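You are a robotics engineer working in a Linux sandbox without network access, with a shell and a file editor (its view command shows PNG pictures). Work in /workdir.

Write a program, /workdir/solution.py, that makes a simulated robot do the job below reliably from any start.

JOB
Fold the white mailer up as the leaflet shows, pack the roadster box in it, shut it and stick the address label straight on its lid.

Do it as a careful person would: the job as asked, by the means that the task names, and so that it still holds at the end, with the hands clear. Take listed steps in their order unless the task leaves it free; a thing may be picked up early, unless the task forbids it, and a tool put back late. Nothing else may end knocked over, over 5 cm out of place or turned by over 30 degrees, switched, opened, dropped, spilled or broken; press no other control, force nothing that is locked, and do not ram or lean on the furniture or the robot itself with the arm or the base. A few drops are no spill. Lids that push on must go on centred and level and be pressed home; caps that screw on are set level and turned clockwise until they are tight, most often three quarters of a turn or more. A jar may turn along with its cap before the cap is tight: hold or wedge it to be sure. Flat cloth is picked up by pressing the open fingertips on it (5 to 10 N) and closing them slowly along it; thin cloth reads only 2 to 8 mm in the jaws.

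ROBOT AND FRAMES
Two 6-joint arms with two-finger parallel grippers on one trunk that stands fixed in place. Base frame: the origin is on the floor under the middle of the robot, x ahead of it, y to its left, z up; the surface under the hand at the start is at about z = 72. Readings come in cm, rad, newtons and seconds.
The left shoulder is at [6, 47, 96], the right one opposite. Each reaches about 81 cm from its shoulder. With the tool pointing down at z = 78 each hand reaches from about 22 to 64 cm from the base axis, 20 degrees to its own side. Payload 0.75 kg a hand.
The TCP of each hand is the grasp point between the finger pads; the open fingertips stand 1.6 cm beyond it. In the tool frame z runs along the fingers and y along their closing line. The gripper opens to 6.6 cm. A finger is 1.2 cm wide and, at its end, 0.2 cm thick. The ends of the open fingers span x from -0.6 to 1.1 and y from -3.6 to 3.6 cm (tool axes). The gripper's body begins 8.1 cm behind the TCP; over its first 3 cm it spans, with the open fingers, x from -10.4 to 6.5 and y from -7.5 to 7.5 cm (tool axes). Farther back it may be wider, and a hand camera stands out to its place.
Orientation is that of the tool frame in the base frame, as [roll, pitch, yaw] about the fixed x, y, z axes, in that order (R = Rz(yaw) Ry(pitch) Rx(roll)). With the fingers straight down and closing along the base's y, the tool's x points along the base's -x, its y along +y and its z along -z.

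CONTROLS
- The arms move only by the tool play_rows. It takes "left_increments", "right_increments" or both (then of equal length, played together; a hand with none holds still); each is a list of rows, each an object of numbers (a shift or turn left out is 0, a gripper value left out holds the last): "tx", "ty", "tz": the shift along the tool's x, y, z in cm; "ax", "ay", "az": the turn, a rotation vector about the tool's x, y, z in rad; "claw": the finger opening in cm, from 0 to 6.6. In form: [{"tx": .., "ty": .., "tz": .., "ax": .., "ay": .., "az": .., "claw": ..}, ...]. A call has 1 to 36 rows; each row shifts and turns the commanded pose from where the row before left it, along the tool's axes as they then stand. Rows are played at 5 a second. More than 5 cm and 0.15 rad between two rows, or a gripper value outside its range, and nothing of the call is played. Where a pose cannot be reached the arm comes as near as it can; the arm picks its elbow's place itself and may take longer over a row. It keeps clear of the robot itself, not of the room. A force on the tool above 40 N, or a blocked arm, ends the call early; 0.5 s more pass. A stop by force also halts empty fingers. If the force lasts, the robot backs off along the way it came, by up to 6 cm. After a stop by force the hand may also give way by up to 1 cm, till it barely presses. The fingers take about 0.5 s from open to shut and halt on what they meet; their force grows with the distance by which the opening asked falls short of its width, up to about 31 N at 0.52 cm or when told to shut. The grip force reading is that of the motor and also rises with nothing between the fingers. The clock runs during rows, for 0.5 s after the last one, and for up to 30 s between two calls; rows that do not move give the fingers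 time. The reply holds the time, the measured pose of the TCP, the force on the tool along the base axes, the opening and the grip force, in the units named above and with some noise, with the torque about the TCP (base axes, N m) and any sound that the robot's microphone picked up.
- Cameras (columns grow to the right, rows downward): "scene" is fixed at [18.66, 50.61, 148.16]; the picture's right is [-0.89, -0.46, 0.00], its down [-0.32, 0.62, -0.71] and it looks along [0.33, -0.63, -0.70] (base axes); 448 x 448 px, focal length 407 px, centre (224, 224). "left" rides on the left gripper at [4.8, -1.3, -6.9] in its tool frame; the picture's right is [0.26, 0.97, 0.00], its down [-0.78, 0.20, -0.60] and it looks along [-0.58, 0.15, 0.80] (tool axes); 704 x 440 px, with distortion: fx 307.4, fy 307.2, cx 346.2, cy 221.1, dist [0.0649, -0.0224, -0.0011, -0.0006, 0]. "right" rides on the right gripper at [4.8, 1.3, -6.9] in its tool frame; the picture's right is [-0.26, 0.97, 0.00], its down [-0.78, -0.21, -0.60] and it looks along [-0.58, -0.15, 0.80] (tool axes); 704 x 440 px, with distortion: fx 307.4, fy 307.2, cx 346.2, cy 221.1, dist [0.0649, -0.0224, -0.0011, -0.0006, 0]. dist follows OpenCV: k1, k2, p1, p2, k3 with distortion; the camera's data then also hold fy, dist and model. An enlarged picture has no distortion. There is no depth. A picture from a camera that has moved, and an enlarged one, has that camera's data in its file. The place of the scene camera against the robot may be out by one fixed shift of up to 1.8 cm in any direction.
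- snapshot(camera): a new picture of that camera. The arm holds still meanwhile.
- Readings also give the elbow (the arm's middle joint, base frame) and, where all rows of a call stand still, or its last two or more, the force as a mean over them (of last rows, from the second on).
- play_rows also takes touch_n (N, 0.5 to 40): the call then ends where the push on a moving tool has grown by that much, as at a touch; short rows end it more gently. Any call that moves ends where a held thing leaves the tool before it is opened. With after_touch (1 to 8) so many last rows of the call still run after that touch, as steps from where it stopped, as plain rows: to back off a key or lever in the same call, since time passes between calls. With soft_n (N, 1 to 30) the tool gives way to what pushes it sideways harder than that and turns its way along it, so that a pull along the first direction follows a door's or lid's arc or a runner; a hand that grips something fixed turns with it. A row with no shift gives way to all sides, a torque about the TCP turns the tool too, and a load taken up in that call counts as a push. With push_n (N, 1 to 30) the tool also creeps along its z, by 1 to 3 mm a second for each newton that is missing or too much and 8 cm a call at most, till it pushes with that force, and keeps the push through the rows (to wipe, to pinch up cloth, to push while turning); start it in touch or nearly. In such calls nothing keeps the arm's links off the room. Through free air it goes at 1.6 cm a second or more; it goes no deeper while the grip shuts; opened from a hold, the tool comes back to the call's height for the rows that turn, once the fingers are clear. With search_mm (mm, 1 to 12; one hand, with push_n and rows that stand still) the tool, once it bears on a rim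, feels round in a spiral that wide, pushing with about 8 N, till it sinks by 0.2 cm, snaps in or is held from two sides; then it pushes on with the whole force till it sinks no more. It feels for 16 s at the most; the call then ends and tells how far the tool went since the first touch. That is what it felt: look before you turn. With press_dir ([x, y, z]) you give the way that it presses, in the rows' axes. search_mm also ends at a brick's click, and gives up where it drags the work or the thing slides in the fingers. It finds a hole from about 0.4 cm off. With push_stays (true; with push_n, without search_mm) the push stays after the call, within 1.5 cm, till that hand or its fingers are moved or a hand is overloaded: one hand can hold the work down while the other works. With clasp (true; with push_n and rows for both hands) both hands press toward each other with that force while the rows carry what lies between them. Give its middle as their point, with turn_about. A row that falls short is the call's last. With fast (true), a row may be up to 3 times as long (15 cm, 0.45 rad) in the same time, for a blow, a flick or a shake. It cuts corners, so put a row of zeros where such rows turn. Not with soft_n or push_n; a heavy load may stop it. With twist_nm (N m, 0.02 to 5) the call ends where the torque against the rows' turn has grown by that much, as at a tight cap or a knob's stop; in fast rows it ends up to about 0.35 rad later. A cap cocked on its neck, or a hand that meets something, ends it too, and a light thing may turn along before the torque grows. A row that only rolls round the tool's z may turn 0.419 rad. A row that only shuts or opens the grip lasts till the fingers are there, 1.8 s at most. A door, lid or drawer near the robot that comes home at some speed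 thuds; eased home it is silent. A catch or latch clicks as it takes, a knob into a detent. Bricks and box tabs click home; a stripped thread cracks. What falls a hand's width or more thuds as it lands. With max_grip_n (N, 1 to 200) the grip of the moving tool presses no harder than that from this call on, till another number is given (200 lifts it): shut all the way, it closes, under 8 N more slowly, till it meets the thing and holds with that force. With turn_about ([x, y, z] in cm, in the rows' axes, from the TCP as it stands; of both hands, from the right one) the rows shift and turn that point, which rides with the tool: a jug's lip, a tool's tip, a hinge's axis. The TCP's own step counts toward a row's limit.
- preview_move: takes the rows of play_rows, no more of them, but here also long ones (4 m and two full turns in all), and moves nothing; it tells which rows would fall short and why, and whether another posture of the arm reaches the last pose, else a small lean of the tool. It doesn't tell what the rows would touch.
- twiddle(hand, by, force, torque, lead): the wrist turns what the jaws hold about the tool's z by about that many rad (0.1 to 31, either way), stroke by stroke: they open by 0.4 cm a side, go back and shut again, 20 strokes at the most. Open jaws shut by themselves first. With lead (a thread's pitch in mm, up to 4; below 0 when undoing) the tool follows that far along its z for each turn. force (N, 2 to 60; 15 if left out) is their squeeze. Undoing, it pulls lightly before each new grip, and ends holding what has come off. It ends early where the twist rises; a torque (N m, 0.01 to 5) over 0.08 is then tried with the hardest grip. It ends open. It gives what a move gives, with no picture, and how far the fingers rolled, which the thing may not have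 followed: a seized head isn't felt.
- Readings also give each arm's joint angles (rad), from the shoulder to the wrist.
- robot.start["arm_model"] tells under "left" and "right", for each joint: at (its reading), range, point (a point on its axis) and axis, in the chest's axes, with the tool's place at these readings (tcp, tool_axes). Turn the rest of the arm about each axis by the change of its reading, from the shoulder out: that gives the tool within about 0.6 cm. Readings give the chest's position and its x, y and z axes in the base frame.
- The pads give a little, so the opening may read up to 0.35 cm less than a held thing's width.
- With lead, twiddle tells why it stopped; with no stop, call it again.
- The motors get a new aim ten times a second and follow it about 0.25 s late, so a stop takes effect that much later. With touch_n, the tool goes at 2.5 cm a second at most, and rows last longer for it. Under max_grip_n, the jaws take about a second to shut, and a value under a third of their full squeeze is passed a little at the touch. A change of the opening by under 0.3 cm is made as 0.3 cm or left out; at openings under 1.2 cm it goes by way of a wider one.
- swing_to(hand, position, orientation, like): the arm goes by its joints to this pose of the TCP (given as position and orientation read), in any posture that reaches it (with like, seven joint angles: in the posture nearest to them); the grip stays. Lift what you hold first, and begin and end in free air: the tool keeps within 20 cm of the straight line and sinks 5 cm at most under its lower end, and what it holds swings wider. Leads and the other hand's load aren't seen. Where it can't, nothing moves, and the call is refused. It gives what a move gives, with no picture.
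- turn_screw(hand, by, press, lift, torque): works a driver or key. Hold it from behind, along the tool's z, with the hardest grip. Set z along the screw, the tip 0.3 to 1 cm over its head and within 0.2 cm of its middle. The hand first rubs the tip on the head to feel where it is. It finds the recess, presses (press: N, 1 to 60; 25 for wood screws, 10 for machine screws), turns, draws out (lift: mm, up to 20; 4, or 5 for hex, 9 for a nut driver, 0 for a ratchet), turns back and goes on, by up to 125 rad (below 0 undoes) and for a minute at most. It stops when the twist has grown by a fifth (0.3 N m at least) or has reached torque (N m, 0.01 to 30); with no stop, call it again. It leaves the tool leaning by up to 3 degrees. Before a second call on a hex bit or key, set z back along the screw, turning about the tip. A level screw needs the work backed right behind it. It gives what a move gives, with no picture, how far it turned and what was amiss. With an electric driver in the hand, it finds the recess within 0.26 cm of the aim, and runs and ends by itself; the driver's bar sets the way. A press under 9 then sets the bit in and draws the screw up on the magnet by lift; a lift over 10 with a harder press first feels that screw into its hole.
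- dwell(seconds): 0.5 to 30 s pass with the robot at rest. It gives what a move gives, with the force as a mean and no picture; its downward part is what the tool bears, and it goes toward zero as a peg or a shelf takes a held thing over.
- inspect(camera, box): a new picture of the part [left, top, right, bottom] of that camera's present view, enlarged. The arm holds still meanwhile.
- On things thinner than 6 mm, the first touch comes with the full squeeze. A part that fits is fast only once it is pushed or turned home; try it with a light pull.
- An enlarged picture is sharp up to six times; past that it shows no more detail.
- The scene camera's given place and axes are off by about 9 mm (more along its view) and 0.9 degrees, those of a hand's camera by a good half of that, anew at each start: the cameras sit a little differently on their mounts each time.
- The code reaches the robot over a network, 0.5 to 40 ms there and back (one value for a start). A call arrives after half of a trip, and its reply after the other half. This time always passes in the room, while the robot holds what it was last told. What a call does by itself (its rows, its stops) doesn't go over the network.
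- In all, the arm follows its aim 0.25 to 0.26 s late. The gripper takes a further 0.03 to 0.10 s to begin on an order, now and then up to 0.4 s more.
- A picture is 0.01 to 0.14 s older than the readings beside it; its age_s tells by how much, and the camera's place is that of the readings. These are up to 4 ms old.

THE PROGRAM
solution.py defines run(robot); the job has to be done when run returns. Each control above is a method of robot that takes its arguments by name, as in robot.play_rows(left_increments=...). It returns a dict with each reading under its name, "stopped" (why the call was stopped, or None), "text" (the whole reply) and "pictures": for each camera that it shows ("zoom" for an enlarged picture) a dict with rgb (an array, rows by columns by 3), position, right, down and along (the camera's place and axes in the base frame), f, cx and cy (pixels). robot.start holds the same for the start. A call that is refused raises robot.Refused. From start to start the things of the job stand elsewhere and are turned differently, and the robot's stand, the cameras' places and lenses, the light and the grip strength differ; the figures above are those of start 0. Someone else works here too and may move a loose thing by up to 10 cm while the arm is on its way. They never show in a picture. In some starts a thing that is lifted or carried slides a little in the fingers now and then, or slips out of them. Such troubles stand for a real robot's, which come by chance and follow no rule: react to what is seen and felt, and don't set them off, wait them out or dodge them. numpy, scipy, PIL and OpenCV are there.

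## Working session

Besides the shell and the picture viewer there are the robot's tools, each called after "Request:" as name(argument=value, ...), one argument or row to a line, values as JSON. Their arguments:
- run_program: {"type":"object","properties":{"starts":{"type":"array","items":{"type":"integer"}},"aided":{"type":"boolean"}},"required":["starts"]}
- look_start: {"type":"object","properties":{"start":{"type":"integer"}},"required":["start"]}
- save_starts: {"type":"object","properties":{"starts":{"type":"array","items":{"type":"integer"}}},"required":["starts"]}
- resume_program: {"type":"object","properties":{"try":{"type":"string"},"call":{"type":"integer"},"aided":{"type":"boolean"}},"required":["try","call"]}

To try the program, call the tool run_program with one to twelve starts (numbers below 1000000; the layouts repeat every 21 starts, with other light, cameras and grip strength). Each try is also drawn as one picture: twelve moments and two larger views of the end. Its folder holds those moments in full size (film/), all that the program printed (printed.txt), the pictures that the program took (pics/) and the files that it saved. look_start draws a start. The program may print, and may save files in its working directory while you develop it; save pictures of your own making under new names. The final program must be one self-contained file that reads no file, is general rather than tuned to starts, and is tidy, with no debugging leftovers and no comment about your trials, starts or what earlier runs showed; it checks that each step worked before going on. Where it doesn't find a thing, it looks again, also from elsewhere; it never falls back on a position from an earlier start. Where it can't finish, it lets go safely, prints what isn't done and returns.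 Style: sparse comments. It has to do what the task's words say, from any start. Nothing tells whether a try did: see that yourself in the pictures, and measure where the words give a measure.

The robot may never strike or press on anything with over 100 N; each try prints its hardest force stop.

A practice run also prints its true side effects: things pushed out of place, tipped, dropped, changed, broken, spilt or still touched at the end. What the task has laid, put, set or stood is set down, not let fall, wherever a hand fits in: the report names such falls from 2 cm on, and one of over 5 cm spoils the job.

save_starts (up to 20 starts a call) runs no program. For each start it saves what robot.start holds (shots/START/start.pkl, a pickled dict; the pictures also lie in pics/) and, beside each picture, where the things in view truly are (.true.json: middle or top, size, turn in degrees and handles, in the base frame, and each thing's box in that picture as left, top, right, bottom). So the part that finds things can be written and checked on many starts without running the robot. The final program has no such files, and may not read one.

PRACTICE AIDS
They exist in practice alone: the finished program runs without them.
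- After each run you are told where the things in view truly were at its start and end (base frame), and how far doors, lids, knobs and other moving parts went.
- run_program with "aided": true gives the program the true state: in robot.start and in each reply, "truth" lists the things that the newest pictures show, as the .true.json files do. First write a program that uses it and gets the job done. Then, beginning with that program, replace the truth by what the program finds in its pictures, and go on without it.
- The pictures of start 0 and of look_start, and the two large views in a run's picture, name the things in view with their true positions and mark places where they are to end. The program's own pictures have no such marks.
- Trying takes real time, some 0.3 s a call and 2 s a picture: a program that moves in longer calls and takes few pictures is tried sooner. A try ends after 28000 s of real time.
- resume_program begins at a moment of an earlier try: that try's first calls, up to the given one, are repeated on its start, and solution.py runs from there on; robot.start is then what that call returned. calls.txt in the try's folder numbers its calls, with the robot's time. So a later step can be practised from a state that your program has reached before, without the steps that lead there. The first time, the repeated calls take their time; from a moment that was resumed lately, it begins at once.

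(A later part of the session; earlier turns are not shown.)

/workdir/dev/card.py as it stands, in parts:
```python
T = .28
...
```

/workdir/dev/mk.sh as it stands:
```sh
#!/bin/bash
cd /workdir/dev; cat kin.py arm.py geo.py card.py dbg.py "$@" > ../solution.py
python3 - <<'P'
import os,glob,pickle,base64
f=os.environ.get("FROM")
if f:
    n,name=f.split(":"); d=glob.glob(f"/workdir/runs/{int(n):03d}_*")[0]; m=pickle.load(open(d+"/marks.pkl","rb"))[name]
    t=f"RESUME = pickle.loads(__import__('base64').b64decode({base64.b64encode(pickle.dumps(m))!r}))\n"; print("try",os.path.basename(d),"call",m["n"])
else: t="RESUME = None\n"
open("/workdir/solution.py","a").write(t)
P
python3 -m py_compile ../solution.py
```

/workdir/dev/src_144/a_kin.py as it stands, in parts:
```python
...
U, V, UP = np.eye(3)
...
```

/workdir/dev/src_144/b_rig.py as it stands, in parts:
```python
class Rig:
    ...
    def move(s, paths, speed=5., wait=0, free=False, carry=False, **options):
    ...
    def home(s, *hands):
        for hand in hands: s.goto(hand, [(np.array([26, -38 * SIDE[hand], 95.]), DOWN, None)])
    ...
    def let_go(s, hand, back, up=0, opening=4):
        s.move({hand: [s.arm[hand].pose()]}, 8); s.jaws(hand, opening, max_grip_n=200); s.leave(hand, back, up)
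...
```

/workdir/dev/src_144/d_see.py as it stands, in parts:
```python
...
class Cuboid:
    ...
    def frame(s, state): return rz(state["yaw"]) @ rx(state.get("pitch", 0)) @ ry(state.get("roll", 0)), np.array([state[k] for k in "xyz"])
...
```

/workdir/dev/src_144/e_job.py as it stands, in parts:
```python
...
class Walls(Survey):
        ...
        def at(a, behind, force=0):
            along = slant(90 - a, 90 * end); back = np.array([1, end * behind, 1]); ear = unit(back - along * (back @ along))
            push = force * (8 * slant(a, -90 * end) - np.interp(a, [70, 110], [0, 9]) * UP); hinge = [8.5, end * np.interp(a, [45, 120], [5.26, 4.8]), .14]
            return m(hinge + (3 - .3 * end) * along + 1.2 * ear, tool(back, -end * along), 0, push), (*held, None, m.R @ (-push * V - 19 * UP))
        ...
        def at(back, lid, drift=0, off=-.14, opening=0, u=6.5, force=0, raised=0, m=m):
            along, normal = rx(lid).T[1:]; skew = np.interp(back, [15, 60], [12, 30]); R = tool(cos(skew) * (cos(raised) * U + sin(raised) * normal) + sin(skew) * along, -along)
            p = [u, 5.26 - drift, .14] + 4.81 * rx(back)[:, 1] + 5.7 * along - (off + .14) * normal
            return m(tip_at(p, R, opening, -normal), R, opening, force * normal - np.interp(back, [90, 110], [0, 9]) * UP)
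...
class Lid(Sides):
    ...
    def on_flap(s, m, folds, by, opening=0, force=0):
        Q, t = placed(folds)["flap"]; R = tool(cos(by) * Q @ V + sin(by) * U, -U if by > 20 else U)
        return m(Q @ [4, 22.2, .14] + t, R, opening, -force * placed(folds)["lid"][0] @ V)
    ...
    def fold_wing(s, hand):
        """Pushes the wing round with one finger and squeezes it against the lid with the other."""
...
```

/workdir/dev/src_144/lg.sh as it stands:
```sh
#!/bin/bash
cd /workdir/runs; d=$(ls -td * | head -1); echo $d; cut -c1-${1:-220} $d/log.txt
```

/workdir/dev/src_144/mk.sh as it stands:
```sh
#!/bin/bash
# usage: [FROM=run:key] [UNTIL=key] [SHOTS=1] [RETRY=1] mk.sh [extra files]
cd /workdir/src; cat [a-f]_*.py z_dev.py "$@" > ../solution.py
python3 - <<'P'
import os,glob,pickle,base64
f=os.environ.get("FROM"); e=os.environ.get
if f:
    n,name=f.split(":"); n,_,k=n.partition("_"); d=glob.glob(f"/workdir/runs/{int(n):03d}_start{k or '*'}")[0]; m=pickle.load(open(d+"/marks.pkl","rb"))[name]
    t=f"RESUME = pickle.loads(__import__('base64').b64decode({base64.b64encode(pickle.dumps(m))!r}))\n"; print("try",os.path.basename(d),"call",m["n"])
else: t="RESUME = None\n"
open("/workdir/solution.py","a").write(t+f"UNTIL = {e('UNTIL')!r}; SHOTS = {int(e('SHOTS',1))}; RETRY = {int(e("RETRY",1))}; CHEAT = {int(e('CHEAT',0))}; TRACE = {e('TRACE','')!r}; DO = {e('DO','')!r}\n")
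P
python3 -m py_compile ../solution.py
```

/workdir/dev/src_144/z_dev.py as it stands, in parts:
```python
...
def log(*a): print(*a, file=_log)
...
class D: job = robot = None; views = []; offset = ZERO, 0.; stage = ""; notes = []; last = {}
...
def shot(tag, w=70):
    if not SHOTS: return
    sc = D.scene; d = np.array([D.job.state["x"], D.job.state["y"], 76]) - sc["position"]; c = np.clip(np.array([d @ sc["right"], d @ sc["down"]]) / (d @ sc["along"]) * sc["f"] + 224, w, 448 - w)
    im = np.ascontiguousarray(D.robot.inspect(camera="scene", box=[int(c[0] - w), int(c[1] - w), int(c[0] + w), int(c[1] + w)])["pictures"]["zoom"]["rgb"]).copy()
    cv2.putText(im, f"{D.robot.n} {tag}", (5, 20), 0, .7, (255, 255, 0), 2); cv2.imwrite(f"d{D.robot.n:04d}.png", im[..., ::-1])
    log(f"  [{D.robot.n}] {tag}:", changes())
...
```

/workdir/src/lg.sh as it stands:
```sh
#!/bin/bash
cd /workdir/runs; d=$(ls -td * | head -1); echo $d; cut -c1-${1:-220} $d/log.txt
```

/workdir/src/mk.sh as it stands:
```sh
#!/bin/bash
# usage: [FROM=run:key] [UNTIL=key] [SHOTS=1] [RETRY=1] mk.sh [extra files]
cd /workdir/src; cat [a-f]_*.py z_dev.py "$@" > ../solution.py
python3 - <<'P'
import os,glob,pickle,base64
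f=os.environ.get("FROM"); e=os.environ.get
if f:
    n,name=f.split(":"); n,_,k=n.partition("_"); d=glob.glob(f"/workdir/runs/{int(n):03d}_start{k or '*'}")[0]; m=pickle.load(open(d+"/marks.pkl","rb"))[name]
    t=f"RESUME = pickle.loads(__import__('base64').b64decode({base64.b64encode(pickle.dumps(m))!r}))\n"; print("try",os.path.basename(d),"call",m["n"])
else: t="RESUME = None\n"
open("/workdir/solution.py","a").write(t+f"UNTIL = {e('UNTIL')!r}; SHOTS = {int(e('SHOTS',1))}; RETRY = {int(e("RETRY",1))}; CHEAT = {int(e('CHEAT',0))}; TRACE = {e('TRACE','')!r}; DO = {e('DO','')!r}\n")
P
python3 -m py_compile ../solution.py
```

View /workdir/v/a.png

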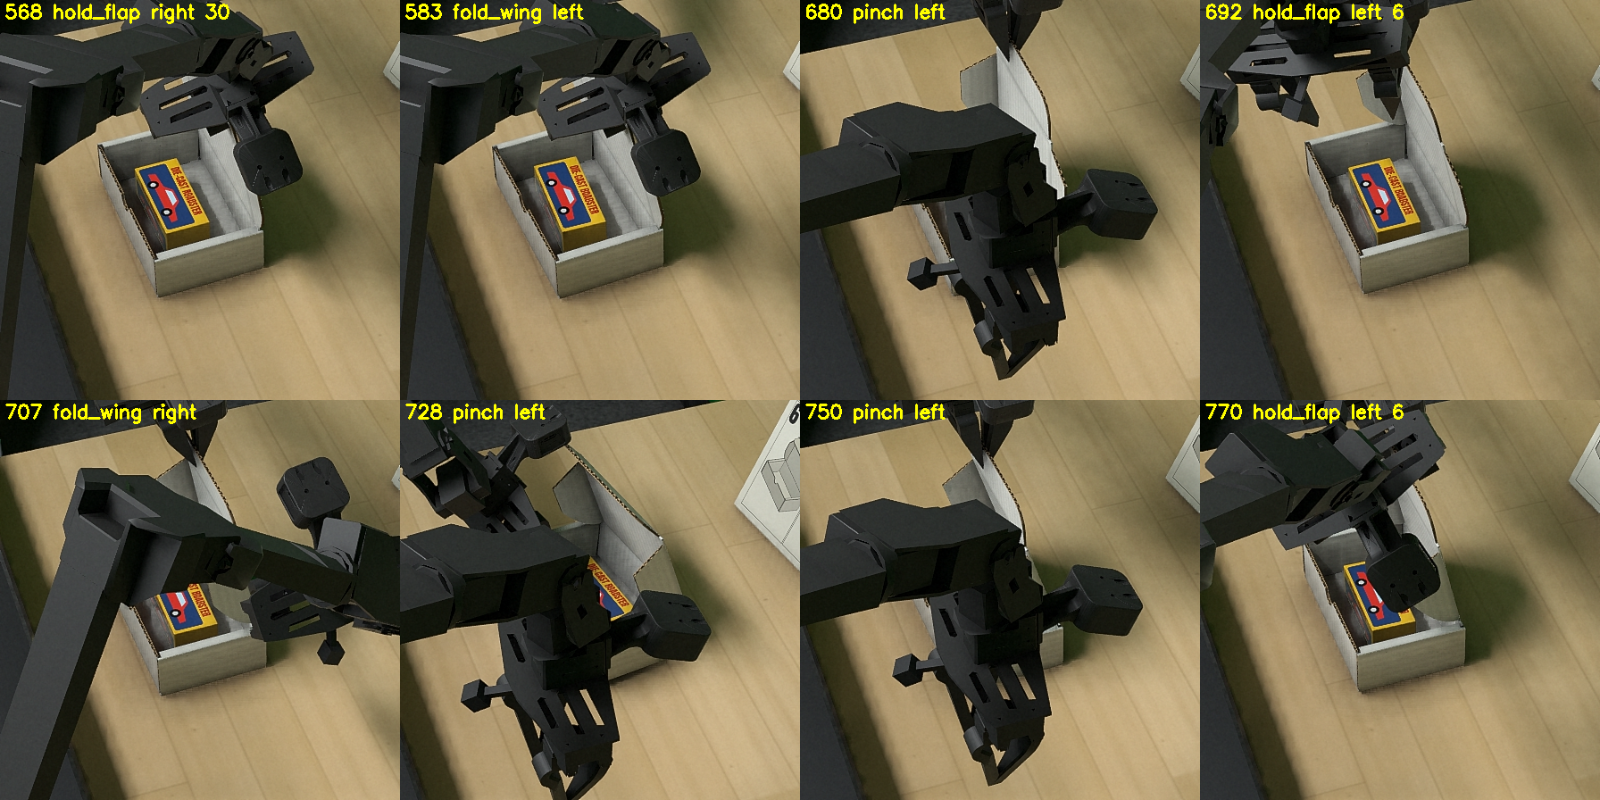

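```bash
cd /workdir/runs; for d in 144_* 140_*; do echo $d $(grep -A2 -E "^  \[[0-9]+\] fold_wing right" $d/log.txt | head -2 | cut -c1-70| tr -d '\n') "||" $(grep -B3 -E "^  \[[0-9]+\] fold_wing right" $d/log.txt | head -3 | grep -E "fit|hold_flap" | cut -c1-52| tr -d '\n') $(grep -A1 -E "^  \[[0-9]+\] fold_wing right" $d/log.txt | head -2 | tail -1 | sed 's/.*|//'); done; grep -c "fold_wing left" 144_*/log.txt | tr '\n' ' '
```

```text
144_start0 [588] fold_wing right: x=35.6 y=-0.6 RW=88 fit 602 r2.4 0.27 x=35.9-0.00 y=-0.8-0.26 yaw=-89+1.2 flap=48+3 LT=8 || fit 571 r2.4 0.40 x=35.8+0.09 y=-1.1-0.13 yaw=-89+ [573] hold_flap left 6: lid=10 flap=0 lid=-2 flap=51 RW=87
144_start10 [707] fold_wing right: x=35.2 y=0.4 RW=89 fit 721 r2.4 0.10 x=41.9-2.26 y=2.1-0.53 yaw=-79-1.8 lid=14+72 LBE=9 || fit 690 r2.4 0.39 x=35.6+0.10 y=0.2-0.05 yaw=-88-1 [692] hold_flap left 6: y=0.6 lid=9 lid=86 flap=12 RW=90
144_start11 [607] fold_wing right: x=36.6 RW=90 fit 621 r2.4 0.39 x=36.7-0.13 y=0.2-0.13 yaw=-90+0.7 LT=82+14 RW=90- || fit 590 r2.4 0.35 x=36.8-0.14 y=-0.4-0.01 yaw=-90+ [592] hold_flap left 6: y=0.1 lid=10 flap=-0 lid=-0 flap=46 RW=87
144_start17 [630] fold_wing right: x=35.8 y=-1.4 lid=6 flap=4 RW=90 fit 644 r2.4 0.36 x=35.8+0.05 y=-1.6-0.07 yaw=-89-0.1 LBE=89-3 LT=84 || fit 613 r2.4 0.37 x=36.1+0.00 y=-1.9-0.08 yaw=-88- [615] hold_flap left 6: lid=8 flap=3 lid=-6 flap=50 RW=87
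144_start18 [587] fold_wing right: x=35.5 y=-0.5 yaw=-89 lid=8 flap=3 RW=95 fit 601 r2.4 0.39 x=35.6-0.02 y=-0.5-0.02 yaw=-88-0.7 lid=-1-3 LBE=8 || fit 567 r2.4 0.37 x=36.2-0.00 y=-1.1+0.06 yaw=-88- [569] hold_flap left 6: y=-0.7 lid=12 flap=-1 lid=-4 flap=49 RW=93
144_start19 [602] fold_wing right: x=35.6 y=0.0 yaw=-91 lid=6 flap=5 LI=96 RW=92 fit 616 r2.4 0.31 x=35.7-0.24 y=-0.1-0.11 yaw=-90-0.6 flap=48+5 LBE= || fit 582 r2.4 0.40 x=36.1-0.00 y=-0.7-0.04 yaw=-90- [584] hold_flap left 6: y=-0.3 lid=10 flap=2 lid=-4 flap=53 RW=90
144_start2 [604] fold_wing right: y=0.2 lid=8 flap=2 RW=89 fit 618 r2.4 0.41 x=36.3-0.01 y=0.3-0.27 yaw=-90-0.2 LBE=89-3 LT=82+ || fit 587 r2.4 0.36 x=36.4+0.05 y=-0.4-0.02 yaw=-90+ [589] hold_flap left 6: y=0.0 lid=9 flap=1 lid=-3 flap=48 RW=91
144_start4 [645] fold_wing right: x=35.6 y=-1.0 RW=88 fit 659 r2.4 0.35 x=35.7+0.02 y=-1.2-0.04 yaw=-91+1.2 flap=48+4 LT=8 || fit 628 r2.4 0.37 x=35.7+0.07 y=-1.4-0.17 yaw=-91+ [630] hold_flap left 6: yaw=-91 lid=10 flap=1 lid=-5 flap=52 RW=86
144_start5 [584] fold_wing right: x=35.8 lid=7 flap=4 RW=88 fit 598 r2.4 0.41 x=35.8-0.07 y=-0.7-0.05 yaw=-89+0.1 LT=81+15 RT=80 || fit 567 r2.4 0.38 x=36.0+0.09 y=-1.3-0.00 yaw=-89+ [569] hold_flap left 6: x=36.0 y=-0.8 yaw=-89 lid= lid=-5 flap=50 RW=90
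144_start6 [666] fold_wing right: x=35.7 y=-0.9 RW=91 fit 680 r2.4 0.15 x=35.9-1.06 y=-0.9-0.02 yaw=-89-0.9 lid=0-6 flap=4 || fit 649 r2.4 0.39 x=35.9+0.09 y=-1.5+0.08 yaw=-89- [651] hold_flap left 6: y=-1.1 lid=10 flap=1 lid=-6 flap=53 RW=98
144_start7 [614] fold_wing right: y=-0.6 B=90 RW=89 fit 628 r2.4 0.38 x=36.3-0.10 y=-0.6-0.27 yaw=-92+1.2 LT=87+10 RT=81 || fit 597 r2.4 0.35 x=36.4-0.04 y=-1.1-0.23 yaw=-92+ [599] hold_flap left 6: y=-0.8 lid=10 flap=0 lid=-5 flap=48 RW=87
144_start9 [586] fold_wing right: y=-0.7 yaw=-91 RW=90 fit 600 r2.4 0.36 x=35.8-0.09 y=-0.7-0.20 yaw=-91+0.6 LBE=89-4 LT=83 || fit 569 r2.4 0.36 x=35.9-0.00 y=-1.4-0.10 yaw=-90+ [571] hold_flap left 6: y=-1.0 lid=10 flap=0 lid=-3 flap=47 RW=89
140_start1 [670] fold_wing right: x=35.2 y=-1.0 B=90 lid=7 flap=3 RW=91 ! 671 stops so far: 1, the hardest at 40 N || ! 671 stops so far: 1, the hardest at 40 N
140_start11 ||
140_start12 [585] fold_wing right: x=35.1 y=-0.6 yaw=-89 lid=6 flap=4 RW=93 fit 599 r2.4 0.34 x=35.2-0.10 y=-0.8-0.23 yaw=-89+0.2 LBE=89-3 LT=86 || fit 565 r2.4 0.35 x=35.6-0.14 y=-1.3-0.10 yaw=-88+ [567] hold_flap left 6: y=-0.9 lid=10 lid=-4 flap=49 RW=97
140_start13 [584] fold_wing right: x=35.1 y=-1.1 yaw=-87 lid=8 flap=3 RW=89 fit 598 r2.4 0.33 x=35.0-0.01 y=-1.1-0.19 yaw=-87+0.7 flap=48+4 LT=8 || fit 567 r2.4 0.39 x=35.4+0.10 y=-1.7+0.03 yaw=-87+ [569] hold_flap left 6: y=-1.3 yaw=-86 lid=10 lid=-5 flap=52 RW=87
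140_start14 ||
140_start15 [601] fold_wing right: yaw=-89 RW=90 fit 615 r2.4 0.39 x=37.7+0.04 y=-1.2-0.20 yaw=-89-0.3 lid=1-3 LT=82+ || fit 584 r2.4 0.40 x=37.4+0.02 y=-1.6-0.03 yaw=-90- [586] hold_flap left 6: y=-1.2 yaw=-90 lid=12 lid=-2 flap=48 RW=87
140_start16 ||
140_start17 ||
140_start2 ||
140_start3 [652] fold_wing right: x=36.1 y=-0.5 RW=89 fit 666 r2.4 0.35 x=36.2+0.10 y=-0.7+0.03 yaw=-89-0.9 LT=82+15 RT=81 || fit 635 r2.4 0.36 x=36.2+0.08 y=-1.2+0.02 yaw=-89- [637] hold_flap left 6: y=-0.9 lid=10 flap=1 lid=-4 flap=49 RW=86
140_start4 ||
140_start8 [579] fold_wing right: x=36.1 y=-0.5 yaw=-90 flap=2 RW=92 fit 593 r2.4 0.35 x=36.2+0.00 y=-0.5-0.15 yaw=-89-0.2 LT=81+17 LI=98 || fit 562 r2.4 0.40 x=36.3+0.07 y=-1.1-0.07 yaw=-89+ [564] hold_flap left 6: y=-0.7 lid=10 flap=0 lid=-3 flap=48 RW=93
144_start0/log.txt:1 144_start10/log.txt:2 144_start11/log.txt:1 144_start17/log.txt:1 144_start18/log.txt:1 144_start19/log.txt:1 144_start2/log.txt:1 144_start4/log.txt:1 144_start5/log.txt:1 144_start6/log.txt:1 144_start7/log.txt:1 144_start9/log.txt:1 
```

```bash
cd /workdir/src; cat c_card.py
```

```text
"#The mailer, in its own axes: u along its length, v toward the lid, and up"
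CARD = .28
def symmetric(half): return half + [(-u, v) for u, v in half[::-1]]
def cut_blank():
    """Each panel's parent, a point on its crease, the crease's direction and the outline."""
    panels = {"base": (None, ZERO, U, symmetric([(8.83, -5.26), (8.83, 5.26)])),
              "front": ("base", -5.26 * V, -U, symmetric([(0, -8.92), (.54, -9.06), (.93, -9.46), (1.08, -10), (8.5, -10), (8.5, -5.26)])[:-1]),
              "back": ("base", 5.26 * V, U, symmetric([(8.5, 5.26), (8.5, 10.07)])),
              "lid": ("back", 10.07 * V, U, symmetric([(7.71, 10.07), (7.71, 20.22)])),
              "flap": ("lid", 20.22 * V, U, symmetric([(7.18, 20.22), (7.18, 22.3), (6.9, 23.32), (6.1, 24.05), (5.1, 24.3)]))}
    for hand, side in SIDE.items():
        for name, parent, outline in (
                ("front ear", "front", [(8.5, -9.8), (10.8, -9.62), (13.17, -8.17), (13.17, -5.87), (12.75, -5.5), (8.5, -5.5)]),
                ("back ear", "back", [(8.5, 5.5), (12.75, 5.5), (13.17, 5.87), (13.17, 8.17), (10.8, 9.6), (8.5, 9.78)]),
                ("wing", "lid", [(7.71, 10.26), (8.55, 10.48), (9.28, 11.02), (9.93, 11.82), (11.48, 14.6), (11.48, 18.13), (7.71, 19.47)]),
                ("outer", "base", [(8.83, -5.3), (13.63, -5.3), (13.63, 5.3), (8.83, 5.3)]),
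                ("top", hand + " outer", [(13.63, -4.9), (14.31, -4.9), (14.31, 4.9), (13.63, 4.9)]),
                ("inner", hand + " top", [(14.31, -4.9), (18.68, -4.6), (18.68, 4.6), (14.31, 4.9)])):
            panels[f"{hand} {name}"] = parent, side * outline[0][0] * U, -side * V, [(side * u, v) for u, v in outline[::side]]
    return panels
PANELS = cut_blank()
CREASES = list(PANELS)[1:]
def placed(folds):
    """Each panel's turn and shift from the flat blank."""
    out = {"base": (np.eye(3), ZERO)}
    for name in CREASES:
        parent, at, axis, _ = PANELS[name]; R, t = out[parent]; hinge = at + UP * CARD / 2; Q = rot(axis * np.radians(folds.get(name, 0)))
        out[name] = R @ Q, R @ (hinge - Q @ hinge) + t
    return out
def spot(folds, name, u, v, z=0):
    R, t = placed(folds)[name]
    return R @ [u, v, z] + t
def within(name, points):
    outline = np.array(PANELS[name][3]); along = np.roll(outline, -1, 0) - outline
    if name == "front": return (np.abs(points[:, :2] - [0, -7.63]) < [8.5, 2.37]).all(1)
    return (along[:, 0] * (points[:, 1:2] - outline[:, 1]) >= along[:, 1] * (points[:, :1] - outline[:, 0])).all(1)
def tip_at(p, R, opening, side):
    """Where the middle between the tips has to be for the finger on that side to have its tip at p."""
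    return np.array(p, float) - R[:, 1] * np.sign(R[:, 1] @ side) * opening / 2
def against(folds, name, u, v, R, opening=0, side=None, depth=4):
    """Where the tool has to be for a finger to bear on a panel's outer face with its tip over (u, v)."""
    Q, t = placed(folds)[name]; middle = ZERO if side is None else tip_at(ZERO, R, opening, side)
    fingers = np.vstack([finger(k, opening, depth) for k in ((-1, 1) if side is None else [np.sign(R[:, 1] @ side)])])
    points = (fingers @ R.T + middle) @ Q + [u, v, 0]
    return Q @ [u, v, -max(points[within(name, points), 2], default=0)] + t + middle
class Frame:
    """Turns waypoints given in a thing's axes for the right hand into waypoints for either hand, mirrored for the left."""
    def __init__(s, pose, hand):
        s.R = rz(pose["yaw"]) @ np.diag([SIDE[hand], 1, 1]); s.t = np.array([pose["x"], pose["y"], TABLE]); s.flip = np.diag([1, SIDE[hand], 1])
    def __call__(s, p, R=None, claw=None, force=ZERO): return s.R @ p + s.t, None if R is None else s.R @ R @ s.flip, claw, s.R @ force
    def local(s, p): return s.R.T @ (p - s.t)
```

```bash
cd /workdir/src; FROM=144_10:fold_wing_right DO='
s.fold_wing("right"); s.rig.home("right"); mark("bend")
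m = s.frame("left"); at("left"); log(s.state["x"], s.state["y"], s.state["yaw"], s.arm["left"].force)
for a in (15, 30, 45, 60, 80, 100):
    s.move("left", [s.on_flap(m, s.state | dict(lid=-.12 * a, flap=a), 6, 0, 10)], 7); shot(f"bend {a}"); at("left"); log(D.robot.T["white mailer"], s.arm["left"].force)
' ./mk.sh
```

```text
try 144_start10 call 692
```

Request:
resume_program(
  try="144_start10",
  call=692,
  aided=true,
)

```text
start 10: the program ran to its end; ended at 1017 s after 31 calls; force stops 0; side effects: parcel flap is still touched; picture: runs/145_start10/film.png
truly, at the start (base frame, cm): white mailer middle [42.3, -16.0, 72.1], turned -102.0 degrees; roadster box middle [48.9, 16.5, 73.7], turned -46.0 degrees; white mailer inside top [42.7, -16.1, 72.3], turned -102.0 degrees; address label middle [53.9, -44.5, 79.5], turned -69.0 degrees; white mailer left front ear middle [37.1, -3.9, 72.1], turned to -0.0 degrees (shut 90.0, open 0.0); white mailer left wall top middle [45.1, -2.3, 72.1], turned to 0.0 degrees (shut 90.0, open 0.0); white mailer left outer wall middle [44.5, -5.0, 72.1], turned to -0.0 degrees (shut 90.0, open 0.0); white mailer left inner wall middle [45.6, 0.3, 72.1], turned to 0.0 degrees (shut 90.0, open 0.0); white mailer front wall middle [34.8, -14.5, 72.1], turned to 0.0 degrees (shut 90.0, open 0.0); white mailer right inner wall middle [39.0, -32.3, 72.1], turned to 0.0 degrees (shut 90.0, open 0.0); white mailer right wall top middle [39.5, -29.7, 72.1], turned to 0.0 degrees (shut 90.0, open 0.0); white mailer right outer wall middle [40.0, -27.0, 72.1], turned to -0.0 degrees (shut 90.0, open 0.0); white mailer left back ear middle [51.8, -7.0, 72.1], turned to 0.0 degrees (shut 90.0, open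 0.0); white mailer right back ear middle [47.5, -28.0, 72.1], turned to 0.0 degrees (shut 90.0, open 0.0); white mailer right front ear middle [32.8, -25.0, 72.1], turned to -0.0 degrees (shut 90.0, open 0.0); white mailer back wall middle [49.8, -17.5, 72.1], turned to -0.0 degrees (shut 90.0, open 0.0)
truly, at the end (base frame, cm): white mailer middle [38.1, 1.7, 74.0], turned -87.0 degrees; roadster box middle [38.5, 1.7, 75.8], turned -89.0 degrees; white mailer inside top [38.6, 1.7, 74.0], turned -87.0 degrees; address label middle [53.9, -44.5, 79.5], turned -69.0 degrees; white mailer tuck flap middle [39.0, 1.7, 86.2], turned to 64.8 degrees (shut 90.0, open 0.0); white mailer left lid wing middle [40.9, 9.6, 80.9], turned to 89.7 degrees (shut 90.0, open 0.0); white mailer lid middle [42.9, 1.9, 81.4], turned to 42.2 degrees (shut 90.0, open 0.0); white mailer left wall top middle [39.4, 10.3, 78.5], turned to 82.3 degrees (shut 90.0, open 0.0); white mailer front wall middle [34.0, 1.5, 78.0], turned to 89.6 degrees (shut 90.0, open 0.0); white mailer left front ear middle [35.7, 10.1, 77.2], turned to 89.4 degrees (shut 90.0, open 0.0); white mailer left inner wall middle [38.6, 9.9, 76.4], turned to 96.8 degrees (shut 90.0, open 0.0); white mailer left outer wall middle [38.6, 10.6, 76.2], turned to 89.4 degrees (shut 90.0, open 0.0); white mailer left back ear middle [41.3, 10.4, 75.0], turned to 89.4 degrees (shut 90.0, open 0.0); white mailer right lid wing middle [41.6, -5.9, 80.9], turned to 89.0 degrees (shut 90.0, open 0.0); white mailer back wall middle [43.9, 2.0, 74.4], turned to 89.9 degrees (shut 90.0, open 0.0); white mailer right wall top middle [40.3, -6.7, 78.5], turned to 80.4 degrees (shut 90.0, open 0.0)
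truly, parts that move: white mailer left front ear turns from 90 (shut) to 0 (open) degrees: -0 at the start, -31 to 132 on the way, 89.4 at the end; white mailer left wall top turns from 90 (shut) to 0 (open) degrees: 0 at the start, 0 to 98.6 on the way, 82.3 at the end; white mailer left outer wall turns from 90 (shut) to 0 (open) degrees: -0 at the start, -0.1 to 90.5 on the way, 89.4 at the end; white mailer left inner wall turns from 90 (shut) to 0 (open) degrees: 0 at the start, 0 to 110.9 on the way, 96.8 at the end; white mailer front wall turns from 90 (shut) to 0 (open) degrees: 0 at the start, 0 to 149.1 on the way, 89.6 at the end; white mailer right inner wall turns from 90 (shut) to 0 (open) degrees: 0 at the start, 0 to 100.7 on the way, 98.6 at the end; white mailer right wall top turns from 90 (shut) to 0 (open) degrees: 0 at the start, 0 to 98.7 on the way, 80.4 at the end; white mailer right outer wall turns from 90 (shut) to 0 (open) degrees: -0 at the start, -0 to 90.5 on the way, 89.5 at the end
```

```bash
cd /workdir/src; ./lg.sh 260
```

```text
145_start10
  [707] fold_wing right: x=35.4 y=0.5 yaw=-87 F=90 B=90 lid=9 flap=1 LFE=89 LBE=89 LW=90 LO=89 LT=82 LI=97 RFE=89 RBE=89 RW=89 RO=90 RT=80 RI=99
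     l tip [ 4.02  3.06 16.29] err [ 0.45 -0.   -0.6 ] w 0.2
35.680018057779854 0.5527215408110722 -89.40919267854008 16.837161280928566
  [712] bend 15: yaw=-88 lid=0 flap=11
     l tip [ 4.01  4.53 16.42] err [ 0.01 -0.51 -0.6 ] w 0.2
{'name': 'white mailer', 'centre': [34.6, 1.4, 72.2], 'size': [17.6, 10.5, 0.3], 'yaw': -88.0, 'tilt': 0, 'foot_top_z': [72.0, 72.3]} 8.204267182387468
  [714] bend 30: lid=2 flap=21
     l tip [ 4.    4.07 16.31] err [ 0.   -0.86 -0.54] w 0.22
{'name': 'white mailer', 'centre': [34.5, 1.4, 72.2], 'size': [17.6, 10.5, 0.3], 'yaw': -88.0, 'tilt': 0, 'foot_top_z': [72.0, 72.3]} 7.585512507405152
  [716] bend 45: yaw=-87 flap=34
     l tip [ 3.98  4.06 16.21] err [-0.02 -0.81 -0.37] w 0.22
{'name': 'white mailer', 'centre': [34.6, 1.4, 72.2], 'size': [17.6, 10.5, 0.3], 'yaw': -87.0, 'tilt': 1, 'foot_top_z': [72.0, 72.4]} 7.009992867328753
  [718] bend 60: x=38.3 y=0.8 lid=22 flap=32
     l tip [ 4.11  4.11 15.52] err [ 0.11 -0.76 -0.7 ] w 0.2
{'name': 'white mailer', 'centre': [37.5, 1.7, 72.6], 'size': [17.6, 10.5, 0.3], 'yaw': -87.0, 'tilt': 5, 'foot_top_z': [72.0, 73.2]} 11.309288218097548
  [720] bend 80: x=38.7 lid=34 flap=47
     l tip [ 4.04  4.23 14.85] err [ 0.04 -0.78 -0.77] w 0.2
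{'name': 'white mailer', 'centre': [37.9, 1.7, 73.3], 'size': [17.6, 10.5, 0.3], 'yaw': -87.0, 'tilt': 13, 'foot_top_z': [72.0, 74.6]} 10.555093557141026
  [722] bend 100: x=38.9 lid=42 flap=65
     l tip [ 4.02  4.7  14.19] err [ 0.02 -0.61 -0.75] w 0.2
{'name': 'white mailer', 'centre': [38.1, 1.7, 74.0], 'size': [17.6, 10.5, 0.3], 'yaw': -87.0, 'tilt': 20, 'foot_top_z': [72.0, 75.9]} 10.364362016062541
  label u 46.96 v 13.36 z 7.50 yaw 18 lid 42 flap 65
== end @723 sim 1017 real 55 cpu 1
```

```bash
cd /workdir/src; cat > /tmp/do1.py <<'E'
s.fold_wing("right"); s.rig.home("right")
m = s.frame("left")
for a in (15, 30, 45, 60, 80, 100, 100, 80, 60):
    s.move("left", [(*s.on_flap(m, s.state | dict(lid=-min(LEAN, 3 + a * LEAN / 45), flap=a), 6)[:3], -10 * UP)], 7); shot(f"bend {a}"); at("left"); log("tilt", D.robot.T["white mailer"]["tilt"], s.arm["left"].force)
s.rig.let_go("left", 4, 3, 3); shot("end")
E
FROM=144_10:fold_wing_right DO="LEAN=14
$(cat /tmp/do1.py)" ./mk.sh
```

```text
try 144_start10 call 692
```

Request:
resume_program(
  try="144_start10",
  call=692,
  aided=true,
)

```text
start 10: the program ran to its end; ended at 1024 s after 41 calls; force stops 0; side effects: none; picture: runs/146_start10/film.png
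truly, at the start (base frame, cm): white mailer middle [42.3, -16.0, 72.1], turned -102.0 degrees; roadster box middle [48.9, 16.5, 73.7], turned -46.0 degrees; white mailer inside top [42.7, -16.1, 72.3], turned -102.0 degrees; address label middle [53.9, -44.5, 79.5], turned -69.0 degrees; white mailer left front ear middle [37.1, -3.9, 72.1], turned to -0.0 degrees (shut 90.0, open 0.0); white mailer left wall top middle [45.1, -2.3, 72.1], turned to 0.0 degrees (shut 90.0, open 0.0); white mailer left outer wall middle [44.5, -5.0, 72.1], turned to -0.0 degrees (shut 90.0, open 0.0); white mailer left inner wall middle [45.6, 0.3, 72.1], turned to 0.0 degrees (shut 90.0, open 0.0); white mailer front wall middle [34.8, -14.5, 72.1], turned to 0.0 degrees (shut 90.0, open 0.0); white mailer right inner wall middle [39.0, -32.3, 72.1], turned to 0.0 degrees (shut 90.0, open 0.0); white mailer right wall top middle [39.5, -29.7, 72.1], turned to 0.0 degrees (shut 90.0, open 0.0); white mailer right outer wall middle [40.0, -27.0, 72.1], turned to -0.0 degrees (shut 90.0, open 0.0); white mailer left back ear middle [51.8, -7.0, 72.1], turned to 0.0 degrees (shut 90.0, open 0.0); white mailer right back ear middle [47.5, -28.0, 72.1], turned to 0.0 degrees (shut 90.0, open 0.0); white mailer right front ear middle [32.8, -25.0, 72.1], turned to -0.0 degrees (shut 90.0, open 0.0); white mailer back wall middle [49.8, -17.5, 72.1], turned to -0.0 degrees (shut 90.0, open 0.0)
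truly, at the end (base frame, cm): white mailer middle [34.5, 1.6, 72.1], turned -88.0 degrees; roadster box middle [34.5, 1.7, 74.0], turned -89.0 degrees; white mailer inside top [34.9, 1.6, 72.3], turned -88.0 degrees; address label middle [53.9, -44.5, 79.5], turned -69.0 degrees; white mailer tuck flap middle [39.2, 1.8, 88.6], turned to 48.7 degrees (shut 90.0, open 0.0); white mailer left lid wing middle [38.2, 9.5, 82.3], turned to 89.7 degrees (shut 90.0, open 0.0); white mailer lid middle [40.2, 1.8, 82.0], turned to -4.6 degrees (shut 90.0, open 0.0); white mailer right lid wing middle [38.9, -5.9, 82.3], turned to 89.5 degrees (shut 90.0, open 0.0); white mailer back wall middle [39.8, 1.8, 74.6], turned to 89.7 degrees (shut 90.0, open 0.0); white mailer front wall middle [29.3, 1.4, 74.5], turned to 89.6 degrees (shut 90.0, open 0.0); white mailer right inner wall middle [34.9, -6.5, 74.7], turned to 98.6 degrees (shut 90.0, open 0.0); white mailer right outer wall middle [34.9, -7.2, 74.6], turned to 89.5 degrees (shut 90.0, open 0.0); white mailer right front ear middle [31.9, -7.0, 74.4], turned to 89.4 degrees (shut 90.0, open 0.0); label feeder middle [57.9, -43.0, 75.7], turned -69.0 degrees; mailer leaflet middle [75.3, -4.1, 85.3], turned -79.0 degrees
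truly, parts that move: white mailer left front ear turns from 90 (shut) to 0 (open) degrees: -0 at the start, -0 to -0 on the way, -0 at the end; white mailer left wall top turns from 90 (shut) to 0 (open) degrees: 0 at the start, 0 to 82.3 on the way, 82.3 at the end; white mailer left outer wall turns from 90 (shut) to 0 (open) degrees: -0 at the start, -0 to 89.4 on the way, 89.4 at the end; white mailer left inner wall turns from 90 (shut) to 0 (open) degrees: 0 at the start, 0 to 96.8 on the way, 96.8 at the end; white mailer front wall turns from 90 (shut) to 0 (open) degrees: 0 at the start, 0 to 89.6 on the way, 89.6 at the end; white mailer right inner wall turns from 90 (shut) to 0 (open) degrees: 0 at the start, 0 to 98.6 on the way, 98.6 at the end; white mailer right wall top turns from 90 (shut) to 0 (open) degrees: 0 at the start, 0 to 80.4 on the way, 80.4 at the end; white mailer right outer wall turns from 90 (shut) to 0 (open) degrees: -0 at the start, -0 to 89.5 on the way, 89.5 at the end
```

```bash
cd /workdir/src; ./lg.sh 160
```

```text
146_start10
  [707] fold_wing right: x=35.2 y=0.5 yaw=-88 F=90 B=90 lid=8 flap=2 LFE=89 LBE=89 LW=90 LO=89 LT=82 LI=97 RFE=89 RBE=89 RW=90 RO=90 RT=80 RI=99
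  [712] bend 15: lid=-5 flap=12
     l tip [ 3.98  5.85 16.38] err [-0.02 -0.43 -0.6 ] w 0.2
tilt 1 8.24257241399795
  [714] bend 30: lid=-4 flap=21
     l tip [ 4.03  6.09 16.28] err [ 0.03 -0.66 -0.48] w 0.22
tilt 4 8.44866853415377
  [716] bend 45: x=35.4 yaw=-87 lid=-1 flap=34
     l tip [ 4.    5.95 16.19] err [ 0.   -0.66 -0.31] w 0.22
tilt 6 7.948584779695062
  [718] bend 60: flap=50
     l tip [ 3.98  5.71 16.04] err [-0.02 -0.5  -0.14] w 0.22
tilt 5 9.25526876973327
  [720] bend 80: flap=73
     l tip [ 3.98  5.59 15.6 ] err [-0.02 -0.24 -0.01] w 0.2
tilt 6 12.137133104650372
  [722] bend 100: yaw=-88 flap=94
     l tip [ 3.97  5.55 15.09] err [-0.03 -0.12  0.15] w 0.2
tilt 7 13.914381049834736
  [724] bend 100: 
     l tip [ 3.97  5.53 15.09] err [-0.03 -0.13  0.15] w 0.2
tilt 7 14.638989036132243
  [726] bend 80: yaw=-87 lid=-8 flap=76
     l tip [ 4.03  5.46 15.5 ] err [ 0.03 -0.36 -0.11] w 0.2
tilt 1 3.517101079013795
  [728] bend 60: y=0.7 lid=-10 flap=56
     l tip [ 4.09  5.75 15.9 ] err [ 0.09 -0.45 -0.28] w 0.2
tilt 0 3.215587038162705
  [732] end: yaw=-88 lid=-5 flap=49
  label u 46.75 v 17.78 z 7.50 yaw 19 lid -5 flap 49
== end @733 sim 1024 real 74 cpu 1
```

```bash
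cd /workdir/runs; grep -A14 "== shut" 144_start17/log.txt | cut -c1-220; echo; grep -A22 "== pack" 144_start6/log.txt | cut -c1-200; echo; grep -A12 "== stick" 144_start4/log.txt | cut -c1-200; for d in 144_*; do echo $d $(grep -A3 "== shut" $d/log.txt | grep fit | head -1 | sed 's/^ *fit [0-9]* r[0-9.]* //; s/ L[A-Z].*|/ |/'); done
```

```text
== shut @644 sim 915 real 1120 cpu 74
  fit 650 r2.4 0.33 x=35.8+0.05 y=-1.6-0.07 yaw=-89-0.1 LBE=89-3 LT=84+13 RT=81-3 | lid=-6 flap=53
TROUBLE 657 goto < shut Trouble('the left hand cannot reach [42. -1. 92.]')
     l tip [39.94 -9.06 22.91] err [ 0.07  0.11 -0.09] w 6.57
     r tip [4.74 5.46 1.84] err [ 0.24 -0.19 -0.96] w 0.0
  [658] trouble: x=35.5 yaw=-90 lid=-5 flap=50
  fit 678 r2.4 0.32 x=34.6+0.05 y=-1.7-0.12 yaw=-95-1.2 LBE=89-3 LT=84+14 RT=81-3 | lid=-5 flap=53
  fit 713 r2.4 0.44 x=34.1+0.06 y=-1.2+0.09 yaw=-100-0.5 flap=88-21 LBE=90-3 LT=84+13 | lid=92 flap=67
== to_desk @713 sim 1001 real 1205 cpu 82
  fit 717 r2.4 0.34 x=34.1-0.11 y=-1.2+0.12 yaw=-100+0.1 flap=88-21 LFE=89-3 LBE=90-4 LT=84+13 | 
  [733] drag 6: x=40.9 y=-0.9 lid=92 flap=88
  fit 739 r2.4 0.33 x=40.9-0.02 y=-0.9+0.00 yaw=-90-0.3 flap=88-18 LFE=89-4 LBE=90-4 LT=84+13 | 
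== stick @740 sim 1036 real 1237 cpu 85
  fit 744 r2.4 0.30 x=40.9-0.08 y=-0.9-0.04 yaw=-90-0.4 flap=88-18 LFE=89-4 LBE=90-5 LT=84+13 | 
  fit 764 r2.4 0.30 x=40.9-0.08 y=-0.9-0.01 yaw=-90-0.3 flap=88-18 LFE=89-4 LBE=90-5 LT=84+13 | 

== pack @517 sim 750 real 923 cpu 53
  fit 524 r2.4 0.40 x=36.4+0.06 y=-0.2+0.06 yaw=-89-0.9 LT=83+13 RT=82-9 RI=97-4 | lid=-18 flap=2
  box 527 true 56.9 19.6 z1.7 89 +0.5 -0.1 -0
  box 530 true 56.9 19.6 z1.7 89 +0.4 -0.2 -0
TROUBLE 531 take_box < pack Trouble('the left hand did not get there')
     l tip [18.95 21.15  3.7 ] err [-0.49  0.29  2.  ] w 6.61
     r tip [ 37.87 -10.63  22.75] err [ 0.05 -0.12 -0.25] w 6.58
  [532] trouble: x=36.4 y=-0.2 yaw=-89 lid=-16 LI=96
  fit 551 r2.4 0.40 x=36.4-0.02 y=-0.2+0.08 yaw=-89-0.8 LT=83+12 LI=96-4 RT=82-8 | lid=-18 flap=2
  box 554 true 54.1 15.0 z1.7 89 +0.5 +0.3 -1
  box 557 true 54.1 15.0 z1.7 89 +0.3 -0.1 -0
  [560] take_box: 
  fit 571 r2.4 0.38 x=36.3+0.08 y=-0.1+0.04 yaw=-89-0.9 LFE=89-3 LBE=89-3 LT=83+12 LI=96-4 RT=82-6 | lid=-22 flap=2
  box 574 true 35.7 0.2 z2.0 91 -0.3 -0.0 -1
== left_wing @574 sim 816 real 990 cpu 61
  fit 578 r2.4 0.41 x=36.3+0.17 y=-0.1-0.02 yaw=-89-0.7 LFE=89-3 LBE=89-3 LT=83+12 LI=96-4 RT=82-5 | lid=-21 flap=1 LW=-0
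  [588] pinch right: x=36.9 yaw=-88 lid=-22 flap=26
  fit 597 r2.4 0.34 x=36.5+0.07 y=-0.8+0.10 yaw=-89-0.3 LFE=89-3 LBE=89-4 LT=83+12 LI=96-4 RT=82-5 | lid=4 flap=3
  [599] hold_flap right 30: x=36.4 y=-1.2 lid=9 flap=3
  [614] fold_wing left: y=-1.5 yaw=-87 lid=11 flap=2 LW=91
  fit 628 r2.4 0.35 x=36.2+0.12 y=-1.6-0.06 yaw=-88-0.7 LFE=89-4 LBE=89-4 LT=83+12 LI=96-4 RT=82-5 | lid=3 flap=6 LW=92
== right_wing @628 sim 877 real 1068 cpu 69
  fit 632 r2.4 0.36 x=36.2-0.03 y=-1.6-0.10 yaw=-88-0.8 LFE=89-4 LBE=89-4 LT=83+11 LI=96-4 RT=82-5 | lid=3 flap=6 RW=0

== stick @727 sim 1030 real 1234 cpu 81
  fit 731 r2.4 0.34 x=40.7+0.10 y=-1.2+0.13 yaw=-90+0.6 F=89-4 LT=87+8 | 
TROUBLE 743 peel < stick Trouble('the label is no longer where it was seen')
     l tip [ 39.3  -14.39  22.94] err [ 0.07  0.   -0.06] w 6.6
     r tip [34.51 -5.29 13.3 ] err [ 0.01 -0.08 -0.06] w 4.0
  [744] trouble: 
  fit 763 r2.4 0.39 x=40.7+0.08 y=-1.2+0.02 yaw=-90+0.5 F=89-4 LT=87+8 | 
  fit 783 r2.4 0.34 x=40.7+0.12 y=-1.2+0.15 yaw=-90+0.6 F=89-4 LBE=89-3 LT=87+8 | 
  fit 804 r2.4 0.32 x=40.3+0.13 y=-1.2+0.13 yaw=-90+0.9 F=89-5 LFE=89-3 LBE=89-3 LT=87+8 | 
== smooth @805 sim 1129 real 1337 cpu 89
  fit 809 r2.4 0.33 x=40.3+0.12 y=-1.2+0.07 yaw=-90+0.9 F=89-5 LFE=89-3 LBE=89-4 LT=87+8 | 
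  fit 833 r2.4 0.31 x=39.7+0.13 y=-0.6+0.19 yaw=-90+1.1 F=89-5 LFE=89-4 LBE=89-4 LT=87+8 | 
  label u 1.90 v 0.40 z 4.90 yaw 0 lid 91 flap 88
144_start0 0.30 x=35.9+0.03 y=-0.8-0.21 yaw=-89+1.2 flap=48+3 | lid=-2 flap=51
144_start10
144_start11 0.38 x=36.7-0.05 y=0.2-0.08 yaw=-90+0.6 | lid=-0 flap=45
144_start17 0.33 x=35.8+0.05 y=-1.6-0.07 yaw=-89-0.1 | lid=-6 flap=53
144_start18 0.39 x=35.6+0.01 y=-0.5-0.04 yaw=-88-0.6 | lid=-3 flap=48
144_start19 0.37 x=35.7-0.02 y=-0.1-0.08 yaw=-90-0.8 | lid=-3 flap=49
144_start2 0.41 x=36.3+0.03 y=0.3-0.23 yaw=-90-0.3 | lid=-3 flap=47
144_start4 0.38 x=35.7+0.08 y=-1.2-0.04 yaw=-91+1.0 | lid=-5 flap=48
144_start5 0.42 x=35.8-0.05 y=-0.7-0.02 yaw=-89-0.1 | lid=-4 flap=48
144_start6 0.35 x=35.9+0.05 y=-0.9+0.01 yaw=-89-1.1 | lid=-0 flap=46
144_start7 0.38 x=36.3-0.04 y=-0.6-0.24 yaw=-92+1.0 | lid=-4 flap=47
144_start9 0.35 x=35.8-0.02 y=-0.7-0.19 yaw=-91+0.4 | lid=-3 flap=47
```

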